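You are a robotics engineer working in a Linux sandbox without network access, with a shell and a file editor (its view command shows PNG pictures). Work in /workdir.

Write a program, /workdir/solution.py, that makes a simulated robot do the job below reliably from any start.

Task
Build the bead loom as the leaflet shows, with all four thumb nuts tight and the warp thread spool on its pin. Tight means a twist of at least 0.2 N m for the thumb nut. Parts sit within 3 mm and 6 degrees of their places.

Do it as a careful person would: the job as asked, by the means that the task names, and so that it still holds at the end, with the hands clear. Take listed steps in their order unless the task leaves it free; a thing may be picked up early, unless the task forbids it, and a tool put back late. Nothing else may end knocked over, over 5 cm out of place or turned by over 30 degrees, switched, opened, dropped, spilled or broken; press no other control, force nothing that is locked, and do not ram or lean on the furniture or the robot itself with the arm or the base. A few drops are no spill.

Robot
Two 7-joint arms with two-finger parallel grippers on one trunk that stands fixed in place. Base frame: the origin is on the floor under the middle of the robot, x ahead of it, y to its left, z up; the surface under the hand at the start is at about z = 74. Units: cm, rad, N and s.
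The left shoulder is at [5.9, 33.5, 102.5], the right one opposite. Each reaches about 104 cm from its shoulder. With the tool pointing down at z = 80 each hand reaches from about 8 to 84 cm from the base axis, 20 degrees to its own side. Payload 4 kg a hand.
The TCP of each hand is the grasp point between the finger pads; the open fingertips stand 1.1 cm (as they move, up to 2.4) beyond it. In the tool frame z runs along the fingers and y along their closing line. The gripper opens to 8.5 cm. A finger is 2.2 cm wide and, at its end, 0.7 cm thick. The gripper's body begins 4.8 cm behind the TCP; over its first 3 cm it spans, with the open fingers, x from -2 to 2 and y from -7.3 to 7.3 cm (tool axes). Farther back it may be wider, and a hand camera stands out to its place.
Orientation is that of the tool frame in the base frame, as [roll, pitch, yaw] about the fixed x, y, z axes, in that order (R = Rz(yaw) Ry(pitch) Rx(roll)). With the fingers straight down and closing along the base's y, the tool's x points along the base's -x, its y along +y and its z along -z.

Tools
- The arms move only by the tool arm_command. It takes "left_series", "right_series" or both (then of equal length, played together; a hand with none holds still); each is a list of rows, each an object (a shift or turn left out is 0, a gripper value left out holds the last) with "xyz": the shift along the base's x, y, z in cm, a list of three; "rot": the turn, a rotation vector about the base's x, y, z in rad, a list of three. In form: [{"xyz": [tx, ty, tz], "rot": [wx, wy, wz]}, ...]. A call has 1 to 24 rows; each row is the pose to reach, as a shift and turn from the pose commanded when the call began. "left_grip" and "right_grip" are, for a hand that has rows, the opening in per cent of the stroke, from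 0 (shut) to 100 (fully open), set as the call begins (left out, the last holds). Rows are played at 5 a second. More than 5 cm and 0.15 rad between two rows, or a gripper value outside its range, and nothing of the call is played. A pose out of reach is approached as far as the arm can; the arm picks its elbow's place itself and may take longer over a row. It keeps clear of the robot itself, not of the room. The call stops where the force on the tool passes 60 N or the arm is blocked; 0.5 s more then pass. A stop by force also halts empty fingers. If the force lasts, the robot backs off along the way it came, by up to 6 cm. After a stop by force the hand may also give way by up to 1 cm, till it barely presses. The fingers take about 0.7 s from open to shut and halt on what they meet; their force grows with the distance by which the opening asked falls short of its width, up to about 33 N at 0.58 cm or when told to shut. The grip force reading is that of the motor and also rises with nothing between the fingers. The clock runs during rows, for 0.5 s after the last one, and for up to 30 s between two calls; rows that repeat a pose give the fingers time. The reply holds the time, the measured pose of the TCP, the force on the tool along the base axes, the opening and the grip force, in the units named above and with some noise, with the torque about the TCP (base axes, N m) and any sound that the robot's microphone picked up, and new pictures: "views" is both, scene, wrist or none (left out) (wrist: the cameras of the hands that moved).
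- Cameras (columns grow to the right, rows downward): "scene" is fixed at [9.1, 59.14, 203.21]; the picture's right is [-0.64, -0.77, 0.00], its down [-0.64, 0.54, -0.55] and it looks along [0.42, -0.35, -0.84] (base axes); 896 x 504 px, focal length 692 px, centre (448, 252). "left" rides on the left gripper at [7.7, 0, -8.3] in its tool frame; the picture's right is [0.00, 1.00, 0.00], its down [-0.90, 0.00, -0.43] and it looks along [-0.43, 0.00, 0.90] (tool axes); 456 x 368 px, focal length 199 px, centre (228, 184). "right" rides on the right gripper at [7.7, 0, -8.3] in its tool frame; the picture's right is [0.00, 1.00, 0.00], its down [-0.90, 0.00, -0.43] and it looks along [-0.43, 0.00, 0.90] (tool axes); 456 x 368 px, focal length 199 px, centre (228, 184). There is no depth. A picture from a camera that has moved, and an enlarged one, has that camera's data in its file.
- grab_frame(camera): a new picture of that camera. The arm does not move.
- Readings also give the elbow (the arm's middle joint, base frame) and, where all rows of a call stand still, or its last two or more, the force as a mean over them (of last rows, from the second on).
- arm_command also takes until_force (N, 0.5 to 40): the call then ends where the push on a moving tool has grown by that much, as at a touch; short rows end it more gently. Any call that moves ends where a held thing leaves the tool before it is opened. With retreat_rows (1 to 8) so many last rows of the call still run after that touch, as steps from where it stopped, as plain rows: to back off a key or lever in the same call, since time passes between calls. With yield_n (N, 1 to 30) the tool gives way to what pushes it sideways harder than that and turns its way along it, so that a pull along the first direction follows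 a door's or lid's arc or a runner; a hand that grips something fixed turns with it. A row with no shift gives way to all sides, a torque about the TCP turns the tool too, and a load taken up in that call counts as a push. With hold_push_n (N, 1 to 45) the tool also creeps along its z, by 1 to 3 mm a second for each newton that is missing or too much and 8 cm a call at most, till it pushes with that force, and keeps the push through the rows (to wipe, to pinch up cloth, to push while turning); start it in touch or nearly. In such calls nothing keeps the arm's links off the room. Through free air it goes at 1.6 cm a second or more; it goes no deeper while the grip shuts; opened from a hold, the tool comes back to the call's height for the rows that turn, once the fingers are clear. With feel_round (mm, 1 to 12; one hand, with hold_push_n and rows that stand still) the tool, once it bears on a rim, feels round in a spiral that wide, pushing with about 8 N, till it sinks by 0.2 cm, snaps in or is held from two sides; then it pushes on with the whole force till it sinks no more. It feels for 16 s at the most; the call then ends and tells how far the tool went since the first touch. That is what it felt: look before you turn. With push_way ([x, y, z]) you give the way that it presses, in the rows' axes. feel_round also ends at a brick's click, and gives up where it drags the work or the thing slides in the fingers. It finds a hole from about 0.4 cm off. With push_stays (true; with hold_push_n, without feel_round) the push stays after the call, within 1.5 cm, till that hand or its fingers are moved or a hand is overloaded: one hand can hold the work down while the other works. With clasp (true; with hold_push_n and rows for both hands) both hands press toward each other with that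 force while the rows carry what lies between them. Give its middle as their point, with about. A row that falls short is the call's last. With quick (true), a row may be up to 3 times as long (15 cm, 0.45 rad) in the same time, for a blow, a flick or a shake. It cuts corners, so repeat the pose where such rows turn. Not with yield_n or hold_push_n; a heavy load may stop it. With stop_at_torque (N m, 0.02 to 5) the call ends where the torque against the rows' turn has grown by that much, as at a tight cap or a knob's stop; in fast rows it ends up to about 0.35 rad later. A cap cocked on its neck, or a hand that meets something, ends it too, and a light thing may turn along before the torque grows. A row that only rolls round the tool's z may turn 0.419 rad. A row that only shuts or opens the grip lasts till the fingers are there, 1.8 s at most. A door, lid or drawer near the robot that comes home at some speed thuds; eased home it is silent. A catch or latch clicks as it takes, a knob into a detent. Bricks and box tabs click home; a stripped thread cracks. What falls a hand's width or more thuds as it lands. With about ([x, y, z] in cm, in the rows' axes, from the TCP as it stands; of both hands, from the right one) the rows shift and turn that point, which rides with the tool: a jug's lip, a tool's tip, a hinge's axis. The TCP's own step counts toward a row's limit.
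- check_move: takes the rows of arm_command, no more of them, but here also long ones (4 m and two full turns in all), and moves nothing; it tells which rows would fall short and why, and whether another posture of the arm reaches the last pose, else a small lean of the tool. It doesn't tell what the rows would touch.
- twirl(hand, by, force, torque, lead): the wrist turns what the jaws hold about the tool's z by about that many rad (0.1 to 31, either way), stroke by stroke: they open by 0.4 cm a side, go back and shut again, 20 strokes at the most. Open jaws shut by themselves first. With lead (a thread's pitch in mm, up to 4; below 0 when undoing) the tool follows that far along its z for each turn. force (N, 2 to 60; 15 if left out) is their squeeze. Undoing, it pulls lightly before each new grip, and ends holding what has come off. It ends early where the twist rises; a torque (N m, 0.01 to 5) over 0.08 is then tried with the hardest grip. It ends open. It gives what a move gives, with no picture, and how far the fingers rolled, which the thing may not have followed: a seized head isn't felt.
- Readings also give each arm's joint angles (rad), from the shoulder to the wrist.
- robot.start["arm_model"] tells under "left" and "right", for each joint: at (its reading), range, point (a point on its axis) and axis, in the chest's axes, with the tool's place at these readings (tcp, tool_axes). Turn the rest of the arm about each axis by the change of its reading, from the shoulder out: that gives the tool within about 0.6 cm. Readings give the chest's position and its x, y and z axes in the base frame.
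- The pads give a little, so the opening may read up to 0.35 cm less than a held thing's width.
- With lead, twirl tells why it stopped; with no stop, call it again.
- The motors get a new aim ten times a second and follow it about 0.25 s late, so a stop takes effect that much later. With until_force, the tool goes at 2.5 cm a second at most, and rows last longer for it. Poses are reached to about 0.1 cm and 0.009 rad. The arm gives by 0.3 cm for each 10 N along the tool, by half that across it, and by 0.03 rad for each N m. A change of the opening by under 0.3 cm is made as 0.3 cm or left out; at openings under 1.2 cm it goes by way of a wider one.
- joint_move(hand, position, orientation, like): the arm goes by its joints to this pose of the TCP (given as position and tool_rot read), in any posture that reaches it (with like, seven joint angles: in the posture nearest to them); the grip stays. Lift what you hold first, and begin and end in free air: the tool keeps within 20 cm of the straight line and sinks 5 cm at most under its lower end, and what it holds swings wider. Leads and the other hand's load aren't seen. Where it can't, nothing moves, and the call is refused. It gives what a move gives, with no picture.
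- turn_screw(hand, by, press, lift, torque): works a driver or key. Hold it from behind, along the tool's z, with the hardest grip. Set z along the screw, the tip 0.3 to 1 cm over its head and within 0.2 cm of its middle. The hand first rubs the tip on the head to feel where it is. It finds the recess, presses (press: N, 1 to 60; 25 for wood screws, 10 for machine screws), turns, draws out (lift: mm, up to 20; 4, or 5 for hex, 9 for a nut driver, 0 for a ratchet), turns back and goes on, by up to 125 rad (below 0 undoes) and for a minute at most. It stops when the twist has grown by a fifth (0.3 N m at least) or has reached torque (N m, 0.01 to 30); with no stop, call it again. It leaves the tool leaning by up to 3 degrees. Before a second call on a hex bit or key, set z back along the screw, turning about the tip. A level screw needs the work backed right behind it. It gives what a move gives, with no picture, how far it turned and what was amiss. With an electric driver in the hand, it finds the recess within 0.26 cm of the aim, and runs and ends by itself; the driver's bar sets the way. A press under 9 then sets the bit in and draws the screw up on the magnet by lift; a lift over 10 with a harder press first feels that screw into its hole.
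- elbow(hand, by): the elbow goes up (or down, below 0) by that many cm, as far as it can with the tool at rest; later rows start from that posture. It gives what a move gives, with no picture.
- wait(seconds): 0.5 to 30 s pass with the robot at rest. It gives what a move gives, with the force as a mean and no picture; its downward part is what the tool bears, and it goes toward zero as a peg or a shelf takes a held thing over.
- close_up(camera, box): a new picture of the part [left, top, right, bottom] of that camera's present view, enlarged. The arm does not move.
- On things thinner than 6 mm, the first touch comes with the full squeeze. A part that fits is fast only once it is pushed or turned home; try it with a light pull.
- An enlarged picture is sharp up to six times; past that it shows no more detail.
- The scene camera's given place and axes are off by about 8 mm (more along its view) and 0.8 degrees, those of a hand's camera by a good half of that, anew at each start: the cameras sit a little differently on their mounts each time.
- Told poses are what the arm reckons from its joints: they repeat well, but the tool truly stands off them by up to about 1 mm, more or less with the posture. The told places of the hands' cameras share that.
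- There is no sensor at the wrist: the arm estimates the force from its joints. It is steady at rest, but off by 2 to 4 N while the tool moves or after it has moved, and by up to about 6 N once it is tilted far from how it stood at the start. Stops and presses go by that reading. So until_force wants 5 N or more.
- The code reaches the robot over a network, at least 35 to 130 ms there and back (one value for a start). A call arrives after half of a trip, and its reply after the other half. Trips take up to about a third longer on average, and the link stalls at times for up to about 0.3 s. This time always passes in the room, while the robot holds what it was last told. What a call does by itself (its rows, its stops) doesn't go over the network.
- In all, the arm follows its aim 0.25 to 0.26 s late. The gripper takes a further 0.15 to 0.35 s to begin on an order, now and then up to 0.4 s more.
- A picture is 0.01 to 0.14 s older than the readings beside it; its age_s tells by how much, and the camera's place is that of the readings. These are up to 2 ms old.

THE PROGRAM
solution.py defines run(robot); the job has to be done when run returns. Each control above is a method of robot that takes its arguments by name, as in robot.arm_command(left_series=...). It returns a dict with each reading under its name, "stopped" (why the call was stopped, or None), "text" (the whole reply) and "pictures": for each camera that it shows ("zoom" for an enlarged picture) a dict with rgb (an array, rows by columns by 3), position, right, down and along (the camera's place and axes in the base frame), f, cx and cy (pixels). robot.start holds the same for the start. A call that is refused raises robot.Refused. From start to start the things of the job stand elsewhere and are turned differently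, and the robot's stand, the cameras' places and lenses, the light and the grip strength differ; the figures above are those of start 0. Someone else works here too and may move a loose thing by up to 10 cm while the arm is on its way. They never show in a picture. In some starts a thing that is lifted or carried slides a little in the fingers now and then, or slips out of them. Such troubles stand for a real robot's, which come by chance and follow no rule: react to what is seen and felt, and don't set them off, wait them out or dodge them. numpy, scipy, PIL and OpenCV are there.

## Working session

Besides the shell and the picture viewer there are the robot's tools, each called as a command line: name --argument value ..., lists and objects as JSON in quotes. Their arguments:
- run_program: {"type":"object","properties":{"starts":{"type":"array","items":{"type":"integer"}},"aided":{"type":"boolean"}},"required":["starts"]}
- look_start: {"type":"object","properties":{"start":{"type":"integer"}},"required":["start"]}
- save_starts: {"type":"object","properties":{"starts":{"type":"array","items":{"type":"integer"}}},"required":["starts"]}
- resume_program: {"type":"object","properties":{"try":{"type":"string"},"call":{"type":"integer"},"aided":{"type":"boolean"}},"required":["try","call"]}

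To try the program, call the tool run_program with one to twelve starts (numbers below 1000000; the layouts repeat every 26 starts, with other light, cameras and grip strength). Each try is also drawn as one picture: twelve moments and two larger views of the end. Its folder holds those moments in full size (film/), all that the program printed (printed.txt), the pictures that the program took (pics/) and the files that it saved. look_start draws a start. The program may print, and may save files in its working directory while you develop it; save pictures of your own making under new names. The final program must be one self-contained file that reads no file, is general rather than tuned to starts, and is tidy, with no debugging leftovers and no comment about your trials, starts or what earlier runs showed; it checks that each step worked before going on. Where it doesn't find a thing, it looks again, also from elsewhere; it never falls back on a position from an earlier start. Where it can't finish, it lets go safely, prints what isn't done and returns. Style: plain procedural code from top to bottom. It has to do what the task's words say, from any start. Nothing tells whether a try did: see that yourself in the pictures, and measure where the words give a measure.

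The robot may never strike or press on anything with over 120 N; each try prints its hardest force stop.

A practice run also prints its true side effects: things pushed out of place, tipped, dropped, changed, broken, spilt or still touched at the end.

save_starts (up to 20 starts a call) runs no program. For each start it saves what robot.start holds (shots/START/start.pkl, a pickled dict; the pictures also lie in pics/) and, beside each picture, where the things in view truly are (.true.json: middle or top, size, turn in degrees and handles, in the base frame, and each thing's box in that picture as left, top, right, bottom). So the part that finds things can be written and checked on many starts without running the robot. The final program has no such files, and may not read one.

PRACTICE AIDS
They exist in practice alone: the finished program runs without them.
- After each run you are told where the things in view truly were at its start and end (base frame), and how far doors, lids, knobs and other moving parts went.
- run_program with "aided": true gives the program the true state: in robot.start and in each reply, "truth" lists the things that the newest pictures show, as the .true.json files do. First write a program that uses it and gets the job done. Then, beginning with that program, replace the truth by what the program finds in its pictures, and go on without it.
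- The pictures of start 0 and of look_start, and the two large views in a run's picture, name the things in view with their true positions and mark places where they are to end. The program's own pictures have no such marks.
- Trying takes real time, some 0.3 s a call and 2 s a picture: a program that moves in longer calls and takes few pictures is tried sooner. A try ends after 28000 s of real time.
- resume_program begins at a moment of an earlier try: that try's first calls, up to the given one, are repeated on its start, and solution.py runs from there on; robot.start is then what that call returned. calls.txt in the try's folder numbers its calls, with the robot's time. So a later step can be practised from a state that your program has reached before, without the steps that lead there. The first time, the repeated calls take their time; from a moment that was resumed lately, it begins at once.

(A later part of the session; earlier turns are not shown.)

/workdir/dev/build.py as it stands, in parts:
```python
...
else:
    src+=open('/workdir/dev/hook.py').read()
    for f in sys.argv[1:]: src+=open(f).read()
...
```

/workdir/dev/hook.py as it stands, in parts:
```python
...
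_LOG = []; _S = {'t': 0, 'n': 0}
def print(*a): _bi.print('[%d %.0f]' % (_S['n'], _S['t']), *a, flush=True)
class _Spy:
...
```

```bash
cd /workdir && cat /tmp/p1.txt | tail -2; wc -l src/*
```

```text
11 n14 siL0.0 siL0.0 roR0.0 roR0.4 brR0.0 brR0.4 raL0.0 [relay rail l3.5 [57. 18.]>[59. 21.]] raL0.0 nuR0.0 nuL0.0 nuR0.0 [relay nut r0.4 [ 74. -12.]>[ 71. -15.]] nuR0.0 spR0.0 6s
12 n14 clear-roller drag-3,-2 siL0.9 siL0.0 roR0.0 roR0.9 brR0.0 [relay bridge r1.8 [ 80. -26.]>[ 75. -27.]] brR0.9 raL0.9 raL0.0 nuL0.0 nuR0.0 nuR0.0 [relay nut r1.4 [78. -4.]>[53. -3.]] nuL0.0 spR0.0 3s
  195 src/a_shapes.py
  218 src/b_vision.py
  192 src/c_find.py
  180 src/d_move.py
  171 src/e_plan.py
  472 src/f_job.py
 1428 total
```

run_program --starts '[9,3,19,2]' --aided true

```text
start 9: the program ran to its end; ended at 825 s after 402 calls; force stops 0; side effects: none; picture: runs/010_start9/film.png
truly, at the start (base frame, cm): loom base middle [53.8, 3.1, 77.9], turned -90.0 degrees; loom side middle [50.7, 45.1, 76.0], turned 2.0 degrees; loom top rail middle [52.8, 27.2, 74.6], turned -6.0 degrees; warp roller middle [70.8, -35.6, 75.3], turned 80.0 degrees; spring bridge middle [44.2, -39.1, 75.7], turned -84.0 degrees; loom side middle [47.1, 56.7, 76.0], turned -166.0 degrees; loom top rail middle [55.6, 38.2, 74.6], turned -5.0 degrees; warp roller middle [65.1, -19.3, 75.3], turned 167.0 degrees; spring bridge middle [45.2, -21.4, 75.7], turned 131.0 degrees; warp thread spool middle [42.2, -7.7, 76.6], turned 102.0 degrees; thumb nut middle [43.5, 16.1, 74.8], turned 170.0 degrees; thumb nut middle [36.0, 3.4, 74.8], turned -55.0 degrees; thumb nut middle [65.3, 15.7, 74.8], turned -26.0 degrees; thumb nut middle [42.3, -2.2, 74.8], turned 104.0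 degrees
truly, at the end (base frame, cm): loom base middle [53.8, 3.1, 77.9], turned -90.0 degrees; loom side middle [58.3, 5.9, 77.8], turned -90.0 degrees; loom top rail middle [52.8, 27.2, 74.6], turned -6.0 degrees; warp roller middle [70.8, -35.6, 75.3], turned 80.0 degrees; spring bridge middle [44.2, -39.1, 75.7], turned -84.0 degrees; loom side middle [47.1, 56.7, 76.0], turned -166.0 degrees; loom top rail middle [55.6, 38.2, 74.6], turned -5.0 degrees; warp roller middle [65.1, -19.3, 75.3], turned 167.0 degrees; spring bridge middle [45.2, -21.4, 75.7], turned 131.0 degrees; warp thread spool middle [42.2, -7.7, 76.6], turned 102.0 degrees; thumb nut middle [43.5, 16.1, 74.8], turned 170.0 degrees; thumb nut middle [36.0, 3.4, 74.8], turned -55.0 degrees; thumb nut middle [65.3, 15.7, 74.8], turned -26.0 degrees; thumb nut middle [42.3, -2.2, 74.8], turned 104.0 degrees
unt left [-0.796  0.121 -0.09 ] [-0.001 -0.005 -0.008]
[45 128] mount right [-0.136 -0.199 -0.46 ] [-0.001 -0.004 -0.001]
[45 128] fit side left cost 0.00 [50.623 45.01  76.022] -> [58.258  5.892] 3.4000000000000004 2.6
[50 140]    seen side 0.99 [50.609 45.122 76.019] [-0.014  0.111 -0.003]
[55 149]    grip left side 1.59 [-0.013  0.008  0.027] [-0.    -0.003 -0.004]
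[58 156]    held 0.91 [0.048 0.014] -0.007 [0.053 0.049 0.008] w 1.59
[60 158]    held 0.91 [0.039 0.007] -0.006 [0.055 0.051 0.008] w 1.59
[60 158]    loom False score 0.98 [ 0.161 -0.026] 0.0004 [0.018 0.014]
[62 160]    held 0.94 [0.033 0.003] -0.005 [0.054 0.05  0.008] w 1.59
[62 160]    loom False score 0.97 [-0.     0.008] -0.0001 [0.018 0.011]
[64 163]    miss [-0.021  0.028] [ 0.003  0.002 -0.002]
[66 169]    pushed 6 left 0.18 of 6.00 [0.021 0.009]
[70 173]    loom False score 0.73 [ 0.061 -0.003] -0.0006 [0.057 0.012]
[70 173]    seated 0.97 [ 0.154 -0.03   0.263] [-0.008 -0.003  0.002]
[75 182]    loom False score 0.86 [-0.097  0.005] 0.0001 [0.019 0.007]
[75 182]    seated 0.97 [0.105 0.006 0.278] [-0.001 -0.006  0.002]
[98 225]    loom False score 0.98 [-0.139  0.035] 0.0011 [0.018 0.01 ]
[122 270]    loom False score 0.97 [0.015 0.012] -0.0001 [0.017 0.01 ]
[146 315]    loom False score 0.96 [0.008 0.006] -0.0003 [0.018 0.01 ]
[170 360]    loom False score 0.97 [-0.001  0.005] 0.0005 [0.018 0.01 ]
[170 360]    found side [79.716 66.766 75.985] 0.48
[170 360] fit side left cost 1.80 [79.716 66.766 75.985] -> [49.216  5.907] 3.4000000000000004 2.6
[174 371]    second look 0.43279740375331627
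[179 382]    seen side 0.00 [79.716 66.766 75.985] [0. 0. 0.]
[179 382] Trying again: the side isn't where it was.
[186 397]    loom False score 0.00 [-0.  0.] -0.0000 [2. 2.]
[209 446]    loom False score 0.96 [-0.017 -0.004] -0.0006 [0.018 0.01 ]
[233 494]    loom False score 0.97 [ 0.013 -0.004] 0.0007 [0.018 0.01 ]
[257 540]    loom False score 0.98 [-0.009 -0.009] -0.0008 [0.016 0.01 ]
[281 586]    loom False score 0.98 [0.035 0.009] 0.0010 [0.019 0.011]
[305 631]    loom False score 0.96 [-0.006  0.009] -0.0007 [0.017 0.01 ]
[329 678]    loom False score 0.97 [-0.018  0.004] 0.0001 [0.018 0.011]
[353 726]    loom False score 0.95 [-0.016 -0.01 ] 0.0003 [0.017 0.01 ]
[377 771]    loom False score 0.96 [-0.002  0.009] -0.0003 [0.016 0.011]
[401 818]    loom False score 0.96 [ 0.011 -0.006] 0.0004 [0.017 0.01 ]
[401 818] The loom isn't finished: a side couldn't be fitted.
[402 825] cpu 105

start 3: the program ran to its end; ended at 2829 s after 1481 calls; force stops 0; side effects: none; picture: runs/010_start3/film.png
truly, at the start (base frame, cm): loom base middle [56.2, 2.5, 77.9], turned -92.0 degrees; loom side middle [65.3, 37.9, 76.0], turned 5.0 degrees; loom top rail middle [54.6, 32.7, 74.6], turned -179.0 degrees; warp roller middle [74.7, -31.7, 75.3], turned -142.0 degrees; spring bridge middle [40.9, -24.3, 75.7], turned 151.0 degrees; loom side middle [51.0, 46.9, 76.0], turned -165.0 degrees; loom top rail middle [51.1, 26.9, 74.6], turned 2.0 degrees; warp roller middle [57.8, -37.4, 75.3], turned -175.0 degrees; spring bridge middle [42.2, -13.1, 75.7], turned 114.0 degrees; warp thread spool middle [63.3, -25.0, 76.6], turned -179.0 degrees; thumb nut middle [69.6, 9.3, 74.8], turned 27.0 degrees; thumb nut middle [66.8, 2.1, 74.8],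 turned -51.0 degrees; thumb nut middle [45.8, 12.7, 74.8], turned 103.0 degrees; thumb nut middle [48.6, -19.9, 74.8], turned -148.0 degrees
truly, at the end (base frame, cm): loom base middle [54.9, 1.7, 77.9], turned -96.0 degrees; loom side middle [59.7, 4.0, 77.8], turned -97.0 degrees; loom top rail middle [50.7, 4.9, 80.4], turned 84.0 degrees; warp roller middle [56.6, 16.9, 79.3], turned -96.0 degrees; spring bridge middle [54.3, -4.6, 80.3], turned 84.0 degrees; loom side middle [50.7, 5.0, 77.8], turned 84.0 degrees; loom top rail middle [59.7, 4.0, 80.4], turned -96.0 degrees; warp roller middle [54.0, -7.9, 79.3], turned -96.0 degrees; spring bridge middle [56.1, 13.6, 80.3], turned 84.0 degrees; warp thread spool middle [53.1, -20.9, 76.6], turned 22.0 degrees; thumb nut middle [59.2, -0.5, 81.8], turned 19.0 degrees; thumb nut middle [53.3, 2.1, 76.9], turned -62.0 degrees; thumb nut middle [64.4, 13.3, 75.3], turned 89.0 degrees; thumb nut middle [50.2, 0.5, 81.8], turned -142.0 degrees

[1438 2760]    loom False score 0.93 [-0.003 -0.002] -0.0000 [0.019 0.014]
[1440 2763]    miss [-0.059 -0.086] [ 0.001 -0.003  0.001]
[1441 2767]    pushed 6 left 0.28 of 4.20 [ 0.033 -0.021]
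[1442 2768]    pushed 10 left 0.28 of 4.20 [ 0.033 -0.021]
[1443 2770]    pushed 14 left 0.27 of 4.20 [ 0.038 -0.03 ]
[1445 2772]    held 0.88 [ 0.06  -0.014] -0.031 [0.061 0.106 0.018] w 3.21
[1445 2772]    loom False score 0.93 [0.006 0.004] -0.0000 [0.019 0.014]
[1447 2774]    miss [ 0.018 -0.116] [ 0.001 -0.001  0.002]
[1448 2779]    pushed 6 left 0.28 of 4.20 [0.007 0.036]
[1449 2780]    pushed 10 left 0.28 of 4.20 [-0.003  0.032]
[1450 2781]    pushed 14 left 0.29 of 4.20 [0.007 0.058]
[1452 2784]    held 0.84 [ 0.061 -0.017] -0.032 [0.061 0.104 0.018] w 3.21
[1452 2784]    loom False score 0.94 [0.003 0.001] -0.0000 [0.018 0.014]
[1454 2786]    miss [-0.028 -0.065] [0.004 0.006 0.002]
[1455 2790]    pushed 6 left 0.30 of 4.20 [-0.029 -0.06 ]
[1456 2791]    pushed 10 left 0.30 of 4.20 [-0.038 -0.064]
[1457 2793]    pushed 14 left 0.29 of 4.20 [-0.002 -0.07 ]
[1459 2795]    held 0.82 [ 0.068 -0.01 ] -0.031 [0.062 0.105 0.018] w 3.21
[1459 2795]    loom False score 0.93 [-0.006 -0.003] 0.0003 [0.019 0.014]
[1461 2797]    miss [-0.011 -0.127] [-0.001 -0.001 -0.002]
[1462 2799]    pushed 6 left 3.54 of 4.20 [ 0.025 -0.101]
[1463 2801]    pushed 10 left 3.54 of 4.20 [ 0.02  -0.115]
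[1464 2802]    pushed 14 left 3.54 of 4.20 [ 0.042 -0.116]
[1466 2804]    held 0.82 [ 0.074 -0.002] -0.031 [0.06  0.104 0.018] w 3.21
[1466 2804]    loom False score 0.93 [ 0.001 -0.003] -0.0001 [0.019 0.014]
[1468 2806]    miss [-0.056 -0.064] [-0.001 -0.001 -0.002]
[1469 2811]    pushed 6 left 0.28 of 4.20 [ 0.17  -0.025]
[1470 2812]    pushed 10 left 0.26 of 4.20 [ 0.156 -0.042]
[1471 2813]    short right [ 53.192 -13.578  79.14 ] [ 0.163 -0.048 -0.76 ] [-0.004  0.004 -0.002] [0.319, 0.764, -0.096, 1.592, 0.072, 0.791, -0.014]
[1472 2815]    short right [ 53.192 -13.578  79.14 ] [ 0.176 -0.075 -0.729] [-0.008  0.006 -0.002] [0.323, 0.764, -0.094, 1.593, 0.073, 0.787, -0.016]
[1472 2815]    pushed 14 left 0.23 of 4.20 [ 0.178 -0.065]
[1472 2815] Trying again: the spool doesn't go in.
[1473 2816]    short right [ 53.33  -13.45   88.505] [-0.361  0.13   1.452] [ 0.008 -0.009  0.   ] [0.305, 0.653, -0.112, 1.534, 0.056, 0.967, 0.0]
[1476 2819]    held 0.84 [-0.    -0.019] -0.020 [0.057 0.112 0.019] w 3.21
[1480 2826] The loom isn't finished: a spool couldn't be fitted.
[1481 2829] cpu 105

start 19: the program ran to its end; ended at 538 s after 286 calls; force stops 0; side effects: none; picture: runs/010_start19/film.png
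truly, at the start (base frame, cm): loom base middle [57.4, -0.9, 77.9], turned -86.0 degrees; loom side middle [60.5, 34.6, 76.0], turned -178.0 degrees; loom top rail middle [58.4, 22.9, 74.6], turned 2.0 degrees; warp roller middle [71.7, -13.3, 75.3], turned -157.0 degrees; spring bridge middle [62.9, -32.7, 75.7], turned -22.0 degrees; loom side middle [60.5, 45.6, 76.0], turned 11.0 degrees; loom top rail middle [57.5, 28.8, 74.6], turned 8.0 degrees; warp roller middle [49.9, -31.2, 75.3], turned -94.0 degrees; spring bridge middle [45.7, -41.2, 75.7], turned -38.0 degrees; warp thread spool middle [40.4, -8.3, 76.6], turned 129.0 degrees; thumb nut middle [40.4, -16.1, 74.8], turned -82.0 degrees; thumb nut middle [45.8, -0.2, 74.8], turned 145.0 degrees; thumb nut middle [74.6, -23.8, 74.8], turned 108.0 degrees; thumb nut middle [45.2, 9.4, 74.8], turned -105.0 degrees
truly, at the end (base frame, cm): loom base middle [57.2, -0.9, 77.9], turned -85.0 degrees; loom side middle [61.1, 37.0, 74.8], turned 179.0 degrees; loom top rail middle [58.4, 22.9, 74.6], turned 2.0 degrees; warp roller middle [71.7, -13.3, 75.3], turned -157.0 degrees; spring bridge middle [62.9, -32.7, 75.7], turned -22.0 degrees; loom side middle [61.2, 32.1, 75.8], turned 3.0 degrees; loom top rail middle [57.6, 28.6, 74.6], turned 8.0 degrees; warp roller middle [49.9, -31.2, 75.3], turned -94.0 degrees; spring bridge middle [45.7, -41.2, 75.7], turned -38.0 degrees; warp thread spool middle [40.4, -8.3, 76.6], turned 129.0 degrees; thumb nut middle [40.4, -16.1, 74.8], turned -82.0 degrees; thumb nut middle [45.8, -0.2, 74.8], turned 145.0 degrees; thumb nut middle [74.6, -23.8, 74.8], turned 108.0 degrees; thumb nut middle [45.2, 9.4, 74.8], turned -105.0 degrees
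324] 3.4000000000000004 2.6
[208 416]    seen side 0.64 [62.963 61.931 76.007] [-0.108  0.068  0.004]
[213 426]    grip left side 0.0 [-0.012  0.003  0.065] [-0.005 -0.    -0.003]
[214 427] Trying again: the fingers didn't close on the side.
[215 428] fit side left cost 0.00 [62.963 61.931 76.007] -> [61.464  2.324] 3.4000000000000004 2.6
[218 432]    seen side 0.61 [62.941 61.947 76.01 ] [-0.021  0.016  0.003]
[223 441]    grip left side 0.0 [0.009 0.009 0.018] [ 0.005  0.002 -0.001]
[224 442] Trying again: the fingers didn't close on the side.
[225 444] fit side left cost 0.00 [62.941 61.947 76.01 ] -> [61.464  2.324] 3.4000000000000004 2.6
[228 448]    seen side 0.64 [62.995 61.914 76.012] [ 0.054 -0.033  0.002]
[233 457]    grip left side 0.0 [ 0.016  0.007 -0.04 ] [-0.004 -0.    -0.002]
[234 458] Trying again: the fingers didn't close on the side.
[235 460] fit side left cost 0.00 [62.995 61.914 76.012] -> [61.464  2.324] 3.4000000000000004 2.6
[238 463]    seen side 0.63 [62.993 61.941 76.014] [-0.003  0.028  0.002]
[243 472]    grip left side 0.0 [ 0.008 -0.005 -0.018] [0.001 0.002 0.003]
[244 474] Trying again: the fingers didn't close on the side.
[245 475] fit side left cost 0.00 [62.993 61.941 76.014] -> [61.464  2.324] 3.4000000000000004 2.6
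[248 478]    seen side 0.65 [63.291 61.933 76.017] [ 0.299 -0.008  0.003]
[253 488]    grip left side 0.0 [0.05  0.007 0.005] [ 0.002 -0.001 -0.004]
[254 489] Trying again: the fingers didn't close on the side.
[255 491] fit side left cost 0.00 [63.291 61.933 76.017] -> [61.464  2.324] 3.4000000000000004 2.6
[258 494]    seen side 0.62 [63.276 61.921 76.02 ] [-0.015 -0.012  0.003]
[263 503]    grip left side 0.0 [ 0.025 -0.014  0.028] [-0.004 -0.003  0.003]
[264 504] Trying again: the fingers didn't close on the side.
[265 506] fit side left cost 0.00 [63.276 61.921 76.02 ] -> [61.464  2.324] 3.4000000000000004 2.6
[268 509]    seen side 0.63 [63.199 61.917 76.023] [-0.077 -0.004  0.003]
[273 518]    grip left side 0.0 [-0.008 -0.028 -0.069] [0.001 0.001 0.002]
[274 519] Trying again: the fingers didn't close on the side.
[275 521] fit side left cost 0.00 [63.199 61.917 76.023] -> [61.464  2.324] 3.4000000000000004 2.6
[278 524]    seen side 0.65 [63.248 61.899 76.026] [ 0.049 -0.017  0.003]
[283 533]    grip left side 0.0 [ 0.034  0.035 -0.056] [ 0.001 -0.001 -0.002]
[284 535] Trying again: the fingers didn't close on the side.
[285 536] The loom isn't finished: a side couldn't be fitted.
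[286 538] cpu 61

start 2: the program ran to its end; ended at 565 s after 305 calls; force stops 0; side effects: lm rail0 is still touched; picture: runs/010_start2/film.png
truly, at the start (base frame, cm): loom base middle [66.7, 5.7, 77.9], turned -90.0 degrees; loom side middle [68.8, 40.8, 76.0], turned 4.0 degrees; loom top rail middle [69.2, 28.6, 74.6], turned 5.0 degrees; warp roller middle [78.3, -9.5, 75.3], turned 162.0 degrees; spring bridge middle [63.4, -22.4, 75.7], turned -45.0 degrees; loom side middle [67.4, 51.9, 76.0], turned -173.0 degrees; loom top rail middle [70.7, 34.3, 74.6], turned 179.0 degrees; warp roller middle [79.8, 12.3, 75.3], turned -152.0 degrees; spring bridge middle [52.2, -29.5, 75.7], turned -155.0 degrees; warp thread spool middle [69.0, -38.6, 76.6], turned 75.0 degrees; thumb nut middle [48.7, -13.3, 74.8], turned -115.0 degrees; thumb nut middle [51.1, 9.3, 74.8], turned 115.0 degrees; thumb nut middle [49.2, 15.6, 74.8], turned -63.0 degrees; thumb nut middle [50.6, -4.1, 74.8], turned 68.0 degrees
truly, at the end (base frame, cm): loom base middle [64.5, 5.8, 77.9], turned -92.0 degrees; loom top rail middle [50.0, 44.0, 100.1], turned 0.0 degrees; spring bridge middle [64.6, -0.6, 80.3], turned -93.0 degrees; loom side middle [60.2, 8.8, 77.8], turned 88.0 degrees; loom top rail middle [70.7, 34.3, 74.6], turned 179.0 degrees; warp roller middle [65.2, 21.2, 79.3], turned -92.0 degrees; spring bridge middle [64.8, 17.9, 80.3], turned -92.0 degrees; warp thread spool middle [69.0, -38.6, 76.6], turned 75.0 degrees; thumb nut middle [48.7, -13.3, 74.8], turned -115.0 degrees; thumb nut middle [51.1, 9.3, 74.8], turned 115.0 degrees; thumb nut middle [49.2, 15.6, 74.8], turned -63.0 degrees; thumb nut middle [50.6, -4.1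, 74.8], turned 68.0 degrees
4 548] fit rail left cost 0.45 [70.753 34.35  74.572] -> [69.099  8.435] 3.4000000000000004 2.6
[304 548] Trying again: there is no free way for the hand.
[304 548] there is no free way for the hand
[304 548] fit rail left cost 0.45 [70.753 34.35  74.572] -> [69.099  8.435] 3.4000000000000004 2.6
[304 548] Trying again: there is no free way for the hand.
[304 548] there is no free way for the hand
[304 548] fit rail left cost 0.45 [70.753 34.35  74.572] -> [69.099  8.435] 3.4000000000000004 2.6
[304 548] Trying again: there is no free way for the hand.
[304 548] there is no free way for the hand
[304 548] fit rail left cost 0.45 [70.753 34.35  74.572] -> [69.099  8.435] 3.4000000000000004 2.6
[304 548] Trying again: there is no free way for the hand.
[304 548] there is no free way for the hand
[304 548] fit rail left cost 0.45 [70.753 34.35  74.572] -> [69.099  8.435] 3.4000000000000004 2.6
[304 548] Trying again: there is no free way for the hand.
[304 548] there is no free way for the hand
[304 548] fit rail left cost 0.45 [70.753 34.35  74.572] -> [69.099  8.435] 3.4000000000000004 2.6
[304 548] Trying again: there is no free way for the hand.
[304 548] there is no free way for the hand
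[304 548] fit rail left cost 0.45 [70.753 34.35  74.572] -> [69.099  8.435] 3.4000000000000004 2.6
[304 548] Trying again: there is no free way for the hand.
[304 548] there is no free way for the hand
[304 548] fit rail left cost 0.45 [70.753 34.35  74.572] -> [69.099  8.435] 3.4000000000000004 2.6
[304 548] Trying again: there is no free way for the hand.
[304 548] there is no free way for the hand
[304 548] fit rail left cost 0.45 [70.753 34.35  74.572] -> [69.099  8.435] 3.4000000000000004 2.6
[304 548] Trying again: there is no free way for the hand.
[304 548] there is no free way for the hand
[304 548] fit rail left cost 0.45 [70.753 34.35  74.572] -> [69.099  8.435] 3.4000000000000004 2.6
[304 548] Trying again: there is no free way for the hand.
[304 548] there is no free way for the hand
[304 548] fit rail left cost 0.45 [70.753 34.35  74.572] -> [69.099  8.435] 3.4000000000000004 2.6
[304 548] Trying again: there is no free way for the hand.
[304 548] there is no free way for the hand
[304 548] fit rail left cost 0.45 [70.753 34.35  74.572] -> [69.099  8.435] 3.4000000000000004 2.6
[304 548] Trying again: there is no free way for the hand.
[304 548] there is no free way for the hand
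[304 548] The loom isn't finished: a rail couldn't be fitted.
[305 565] cpu 69
```

```bash
cd /workdir && python3 - <<'E'
s=open('dev/hook.py').read()
s=s.replace("def print(*a): _bi.print('[%d %.0f]' % (_S['n'], _S['t']), *a, flush=True)","""_F = open('log.txt', 'w')
def print(*a):
    _bi.print('[%d %.0f]' % (_S['n'], _S['t']), *a, flush=True, file=_F)
    if str(a[0]).startswith('The loom'): _bi.print(*a)""")
open('dev/hook.py','w').write(s)
E
grep -v "loom False\|held 0\|miss" runs/010_start19/printed.txt | head -50 | cut -c1-170; echo; grep -v "loom False" runs/010_start2/printed.txt | head -100 | cut -c1-150 | grep -v "held 0.[89]"
```

```text
[26 59] leaflet 0.84
[26 59]    found side [60.49  45.658 75.973] 0.91
[26 59]    found side [60.462 34.574 76.008] 0.88
[26 59]    found rail [58.336 22.876 74.619] 0.99
[26 59]    found rail [57.509 28.757 74.607] 0.98
[26 59]    found roller [ 49.896 -31.146  75.273] 0.97
[26 59]    found roller [ 71.667 -13.306  75.28 ] 0.96
[26 59]    found bridge [ 62.968 -32.69   75.682] 0.94
[26 59]    found bridge [ 45.693 -41.166  75.679] 0.90
[26 59]    found spool [40.403 -8.246 76.511] 0.61
[26 59]    found nut [ 40.396 -16.068  74.806] 0.87
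[26 59]    found nut [ 74.597 -23.779  74.8  ] 0.84
[26 59]    found nut [45.093  9.345 74.806] 0.84
[26 59]    found nut [45.826 -0.18  74.811] 0.83
[35 106] mount left [-0.005 -0.179  0.044] [-0.006 -0.003  0.009]
[45 129] mount right [ 0.349  0.36  -0.509] [-0.002 -0.002 -0.004]
[45 129] fit side left cost 0.00 [60.485 34.72  76.015] -> [61.73   2.338] 3.4000000000000004 2.6
[50 142]    seen side 0.98 [60.478 34.569 76.017] [-0.007 -0.151  0.002]
[55 151]    grip left side 1.6 [ 0.034 -0.029  0.055] [-0.    -0.    -0.002]
[56 153]    stopped left [60.477 34.57  88.34 ] stopped in row 6 (left hand): the held thing left the tool; the commanded pose is now the measured one
[56 153] Trying again: the side has slipped out of the fingers.
[56 153] fit side left cost 0.00 [60.503 45.893 75.971] -> [61.73   2.338] 3.4000000000000004 2.6
[59 157]    seen side 0.97 [60.503 45.622 75.976] [-0.001 -0.272  0.005]
[64 166]    grip left side 1.6 [-0.045 -0.     0.024] [ 0.002 -0.001  0.002]
[75 184]    pushed 6 left 0.31 of 6.00 [0.031 0.005]
[76 186]    pushed 10 left 0.31 of 6.00 [ 0.063 -0.013]
[77 187]    pushed 14 left 0.30 of 6.00 [ 0.083 -0.021]
[83 198]    pushed 6 left 0.29 of 6.00 [ 0.009 -0.031]
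[84 199]    pushed 10 left 0.29 of 6.00 [ 0.03  -0.039]
[85 200]    short left [61.657  2.247 79.123] [ 0.058 -0.044 -0.778] [0.004 0.004 0.002] [0.26, 1.096, -0.625, 1.007, 0.59, 1.197, 0.677]
[86 201]    short left [61.657  2.247 79.123] [ 0.058 -0.044 -0.778] [0.004 0.004 0.002] [0.26, 1.096, -0.623, 1.007, 0.59, 1.196, 0.677]
[86 201]    pushed 14 left 0.28 of 6.00 [ 0.06  -0.047]
[87 203]    short left [61.657  2.247 87.123] [-0.143  0.067  1.544] [-0.008 -0.008 -0.005] [0.272, 1.037, -0.63, 0.934, 0.552, 1.332, 0.705]
[92 208]    pushed 6 left 6.30 of 6.00 [-0.023  0.041]
[98 218]    pushed 6 left 0.30 of 6.00 [ 0.083 -0.009]
[99 219]    pushed 10 left 0.30 of 6.00 [ 0.063 -0.011]
[100 221]    pushed 14 left 0.30 of 6.00 [ 0.073 -0.01 ]
[105 227]    pushed 6 left 6.29 of 6.00 [-0.001  0.054]
[111 236]    pushed 6 left 0.27 of 6.00 [-0.004 -0.045]
[112 238]    pushed 10 left 0.26 of 6.00 [-0.007 -0.015]
[113 239]    short left [61.513  2.214 79.141] [ 0.004 -0.07  -0.759] [ 0.005  0.004 -0.   ] [0.283, 1.08, -0.562, 1.012, 0.534, 1.182, 0.7]
[114 240]    short left [61.513  2.214 79.141] [ 0.015 -0.069 -0.749] [ 0.006 -0.002 -0.   ] [0.288, 1.084, -0.559, 1.004, 0.534, 1.189, 0.7]
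[114 240]    pushed 14 left 0.25 of 6.00 [ 0.018 -0.073]
[115 242]    short left [61.663  2.225 87.14 ] [-0.011  0.21   1.512] [-0.008 -0.007 -0.002] [0.295, 1.023, -0.571, 0.932, 0.497, 1.321, 0.731]
[120 248]    pushed 6 left 6.29 of 6.00 [-0.013 -0.026]
[125 254]    pushed 6 left 6.27 of 6.00 [-0.033 -0.004]
[125 254] Trying again: the side doesn't go in.
[132 265] fit side left cost 0.00 [61. 35. 76.] -> [61.658  2.18 ] 3.4000000000000004 2.6
[135 268]    second look 0.13561450787040985
[140 278]    seen side 0.00 [61. 35. 76.] [0. 0. 0.]

[26 58] leaflet 0.82
[26 58]    found side [67.434 51.915 75.995] 0.92
[26 58]    found side [68.813 40.785 76.06 ] 0.88
[26 58]    found rail [69.139 28.625 74.595] 0.99
[26 58]    found rail [70.714 34.36  74.617] 0.98
[26 58]    found roller [78.345 -9.526 75.265] 0.96
[26 58]    found roller [79.855 12.3   75.277] 0.96
[26 58]    found bridge [ 63.469 -22.455  75.678] 0.90
[26 58]    found bridge [ 52.24  -29.433  75.668] 0.87
[26 58]    found spool [ 69.112 -38.686  76.506] 0.72
[26 58]    found nut [ 48.761 -13.247  74.802] 0.88
[26 58]    found nut [49.229 15.634 74.806] 0.86
[26 58]    found nut [51.041  9.274 74.799] 0.85
[26 58]    found nut [50.543 -4.146 74.794] 0.78
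[35 105] mount left [-0.453 -0.506  0.255] [ 0.001  0.004 -0.005]
[45 130] mount right [-0.236  0.218 -0.001] [-0.001 -0.008 -0.01 ]
[45 130] drag [-2.5  0.   0. ] []
[54 154]    grip left stud 0.6 [-0.009  0.058 -0.006] [-0.002 -0.001 -0.001]
[61 165] fit side left cost 0.45 [68.912 40.785 76.044] -> [69.195  8.448] 3.4000000000000004 2.6
[64 171]    seen side 0.96 [68.851 40.793 76.046] [-0.061  0.009  0.002]
[69 180]    grip left side 1.6 [ 0.017 -0.004  0.002] [0.001 0.001 0.001]
[78 195]    miss [0.926 0.058] [-0.002 -0.001 -0.002]
[80 202]    pushed 6 left 0.21 of 6.00 [ 0.054 -0.038]
[81 203]    pushed 10 left 0.21 of 6.00 [ 0.044 -0.028]
[82 204]    short left [69.202  8.615 79.214] [ 0.128 -0.036 -0.695] [0.005 0.003 0.   ] [0.07, 1.189, -0.724, 0.84, 0.555, 1.22, 1.049]
[83 206]    short left [69.202  8.615 79.214] [ 0.128 -0.036 -0.695] [0.004 0.003 0.001] [0.07, 1.189, -0.723, 0.84, 0.553, 1.22, 1.049]
[83 206]    pushed 14 left 0.21 of 6.00 [ 0.054 -0.038]
[84 207]    short left [69.202  8.615 87.214] [-0.217  0.086  1.438] [-0.006 -0.01  -0.002] [0.091, 1.127, -0.724, 0.761, 0.522, 1.354, 1.063]
[88 211]    miss [ 0.962 -0.004] [0.    0.001 0.001]
[90 218]    pushed 6 left 0.18 of 6.00 [ 0.057 -0.009]
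[94 223]    seated 0.93 [0.251 0.054 0.392] [ 0.    -0.012 -0.003]
[99 231]    seated 0.91 [0.149 0.058 0.411] [ 0.003  0.002 -0.001]
[99 231]    NOT SEATED
[99 231] fit side left cost 0.00 [67.462 51.923 75.991] -> [60.151  8.843] 3.4000000000000004 2.6
[102 236]    seen side 0.94 [67.447 51.858 75.991] [-0.015 -0.065 -0.   ]
[107 245]    grip left side 1.6 [-0.003  0.045 -0.051] [-0.001 -0.    -0.001]
[110 253]    held 0.59 [-0.002  0.043] 0.001 [0.055 0.049 0.008] w 1.6
[112 255]    held 0.60 [-0.01  0.03] 0.002 [0.057 0.051 0.008] w 1.6
[114 257]    held 0.62 [-0.016  0.022] 0.002 [0.057 0.051 0.008] w 1.6
[116 259]    miss [-0.067  0.036] [ 0.004 -0.001  0.003]
[118 265]    pushed 6 left 0.11 of 6.00 [0.021 0.014]
[122 270]    seated 0.90 [0.168 0.033 0.254] [ 0.012 -0.007  0.004]
[127 279]    seated 0.93 [0.186 0.098 0.612] [0.035 0.007 0.003]
[127 279]    NOT SEATED
[127 279] fit roller left cost 1.35 [79.844 12.304 75.253] -> [65.177 21.138] 4.2 3.4
[131 287]    seen roller 0.92 [79.78  12.27  75.247] [-0.064 -0.034 -0.005]
[136 297]    grip left roller 2.4 [ 0.068 -0.008 -0.021] [0.001 0.002 0.001]
[141 305]    SLID
[141 305]    notches [array([12.495, -4.598]), array([12.461,  4.551])]
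[143 307]    notches [array([12.484, -4.617]), array([12.45 ,  4.547])]
[145 310]    miss [1.073 0.026] [-0.002  0.004  0.001]
[146 312]    pushed 6 left -0.15 of 1.78 [ 0.054 -0.008]
[150 318]    seated 0.90 [ 0.075  0.001 -0.079] [-0.001 -0.005 -0.001]
[150 318] fit roller right cost 1.80 [78.374 -9.553 75.219] -> [64.068 -3.814] 4.2 3.4
[154 325]    seen roller 0.96 [78.358 -9.52  75.214] [-0.016  0.033 -0.005]
[159 335]    grip right roller 2.4 [ 0.005 -0.029  0.002] [-0.    -0.004  0.001]
[164 343]    SLID
[164 343]    notches [array([-12.53 ,  -4.576]), array([-12.554,   4.482])]
[166 345]    notches [array([-12.539,  -4.591]), array([-12.533,   4.503])]
[168 348]    miss [1.259 0.021] [ 0.003 -0.005 -0.001]
[169 350]    pushed 6 left 0.24 of 1.78 [0.186 0.016]
[170 352]    pushed 10 left 0.22 of 1.78 [ 0.165 -0.013]
[171 353]    short right [63.364 -3.82  79.894] [ 0.473 -0.027 -0.516] [0.005 0.012 0.003] [1.014, 0.89, 0.585, 1.723, -0.108, 0.117, -0.677]
[172 354]    short right [63.364 -3.82  79.894] [ 0.47  -0.039 -0.394] [-0.002  0.011  0.003] [1.016, 0.895, 0.588, 1.714, -0.11, 0.129, -0.679]
[172 354]    pushed 14 left 0.10 of 1.78 [ 0.173 -0.037]
[174 357]    short right [63.51  -3.79  86.665] [-1.034  0.09   0.929] [-0.003 -0.019 -0.004] [1.028, 0.799, 0.609, 1.688, -0.084, 0.257, -0.653]
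[177 360]    seated 0.87 [ 0.099  0.053 -0.039] [-0.001 -0.001  0.002]
[177 360] fit bridge left cost 1.35 [ 52.213 -29.497  75.704] -> [65.108 17.812] 3.2 2.4
[181 370]    seen bridge 0.92 [ 52.124 -29.476  75.706] [-0.088  0.021  0.001]
[186 380]    grip left bridge 1.4 [ 0.02   0.011 -0.08 ] [-0.001  0.     0.001]
[189 386]    SLID
[191 388]    held 0.63 [ 0.069 -0.194] -0.051 [0.035 0.12  0.034] w 1.4
[191 388]    SLID
[191 388]    notches [array([ 9.177, -4.634]), array([9.149, 4.479])]
[193 390]    held 0.71 [ 0.127 -0.051] 0.084 [0.035 0.096 0.027] w 1.4
[193 390]    SLID
[193 390]    notches [array([ 9.177, -4.644]), array([9.122, 4.478])]
[195 392]    miss [0.813 0.034] [ 0.004  0.001 -0.001]
[196 395]    pushed 6 left 0.27 of 1.25 [0.19  0.048]
[197 396]    pushed 10 left -0.09 of 1.25 [ 0.045 -0.012]
[201 401]    seated 0.78 [-0.187  0.014  0.114] [0.004 0.001 0.016]
[201 401] fit bridge right cost 0.00 [ 63.429 -22.484  75.697] -> [64.231 -0.56 ] 3.2 2.4
[205 411]    seen bridge 0.62 [ 63.412 -22.485  75.695] [-0.017 -0.001 -0.002]
[210 420]    grip right bridge 1.4 [ 0.017 -0.005 -0.05 ] [ 0.002  0.002 -0.001]
[213 425]    held 0.54 [0.886 0.733] 0.064 [0.042 0.127 0.033] w 1.4
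[213 425]    SLID
[215 427]    held 0.58 [-0.335 -0.344] -0.012 [0.061 0.132 0.035] w 1.4
[215 427]    SLID
[215 427]    notches [array([-9.208, -4.626]), array([-9.221,  4.513])]
```

```bash
cd /workdir && grep -v "loom False\|notches" runs/010_start2/printed.txt | awk -F'[][ ]' '$2>=222 && $2<=304' | grep -v "held 0.[89]\|miss" | cut -c1-130 | head -32; echo; grep -n "nut\|twirl\|seated\|SEATED\|SOUND" runs/010_start3/printed.txt | grep -v found | awk -F'[][ ]' '$2>=400' | cut -d: -f2- | cut -c1-260 | tail -42
```

```text
[222 435]    held 0.55 [ 0.011 -0.419] -0.100 [0.116 0.305 0.05 ] w 1.4
[222 435]    SLID
[225 440]    pushed 6 left 0.61 of 1.25 [-0.042  0.072]
[226 441]    pushed 10 left 0.48 of 1.25 [0.06 0.05]
[227 443]    short right [64.413 -0.59  81.392] [ 0.069  0.013 -0.93 ] [0.002 0.007 0.002] [0.56, 1.073, 0.199, 0.803, -0.204, 1.2
[228 444]    short right [64.413 -0.59  81.392] [ 0.108 -0.019 -0.92 ] [0.006 0.007 0.002] [0.559, 1.075, 0.197, 0.803, -0.204, 1.
[228 444]    pushed 14 left 0.42 of 1.25 [ 0.118 -0.012]
[229 445]    short right [64.414 -0.583 84.642] [-0.16   0.113  1.925] [-0.006 -0.017 -0.001] [0.555, 1.084, 0.194, 0.766, -0.202,
[231 447]    held 0.58 [-0.103 -0.413] 0.058 [0.076 0.166 0.036] w 1.4
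[231 447]    SLID
[234 452]    pushed 6 left 0.26 of 1.25 [-0.003 -0.046]
[235 453]    short right [64.421 -0.612 81.807] [ 0.125 -0.065 -0.487] [-0.003 -0.004 -0.002] [0.581, 1.038, 0.202, 0.885, -0.183,
[236 454]    short right [64.421 -0.612 81.807] [ 0.104 -0.033 -0.449] [ 0.006  0.007 -0.001] [0.581, 1.026, 0.201, 0.913, -0.185,
[236 454]    pushed 10 left -0.05 of 1.25 [ 0.086 -0.025]
[238 457]    short right [64.51  -0.59  86.835] [-0.277  0.07   0.873] [ 0. -0. -0.] [0.583, 0.983, 0.204, 0.883, -0.176, 1.241, -
[241 460]    seated 0.67 [ 0.073  0.247 -0.154] [ 0.009 -0.01   0.002]
[241 460] fit rail left cost 0.45 [69.256 28.662 74.562] -> [69.163  8.318] 3.4000000000000004 2.6
[245 468]    seen rail 0.99 [69.166 28.62  74.562] [-0.09  -0.042  0.   ]
[250 478]    grip left rail 1.6 [ 0.03   0.045 -0.01 ] [-0.002 -0.002 -0.   ]
[260 492]    pushed 6 left 0.81 of 2.00 [ 0.084 -0.074]
[261 494]    pushed 10 left 0.81 of 2.00 [ 0.133 -0.096]
[262 496]    pushed 14 left 0.81 of 2.00 [ 0.113 -0.096]
[264 498]    SLID
[267 503]    pushed 6 left 0.91 of 2.00 [ 0.103 -0.086]
[268 504]    pushed 10 left 0.89 of 2.00 [ 0.072 -0.095]
[269 506]    pushed 14 left 0.89 of 2.00 [ 0.092 -0.086]
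[271 508]    SLID
[274 513]    pushed 6 left 0.89 of 2.00 [-0.066 -0.112]
[275 514]    pushed 10 left 0.90 of 2.00 [-0.026 -0.093]
[276 516]    pushed 14 left 0.88 of 2.00 [-0.025 -0.083]
[278 518]    SLID
[281 521]    pushed 6 left 1.95 of 2.00 [-0.205 -0.004]
```

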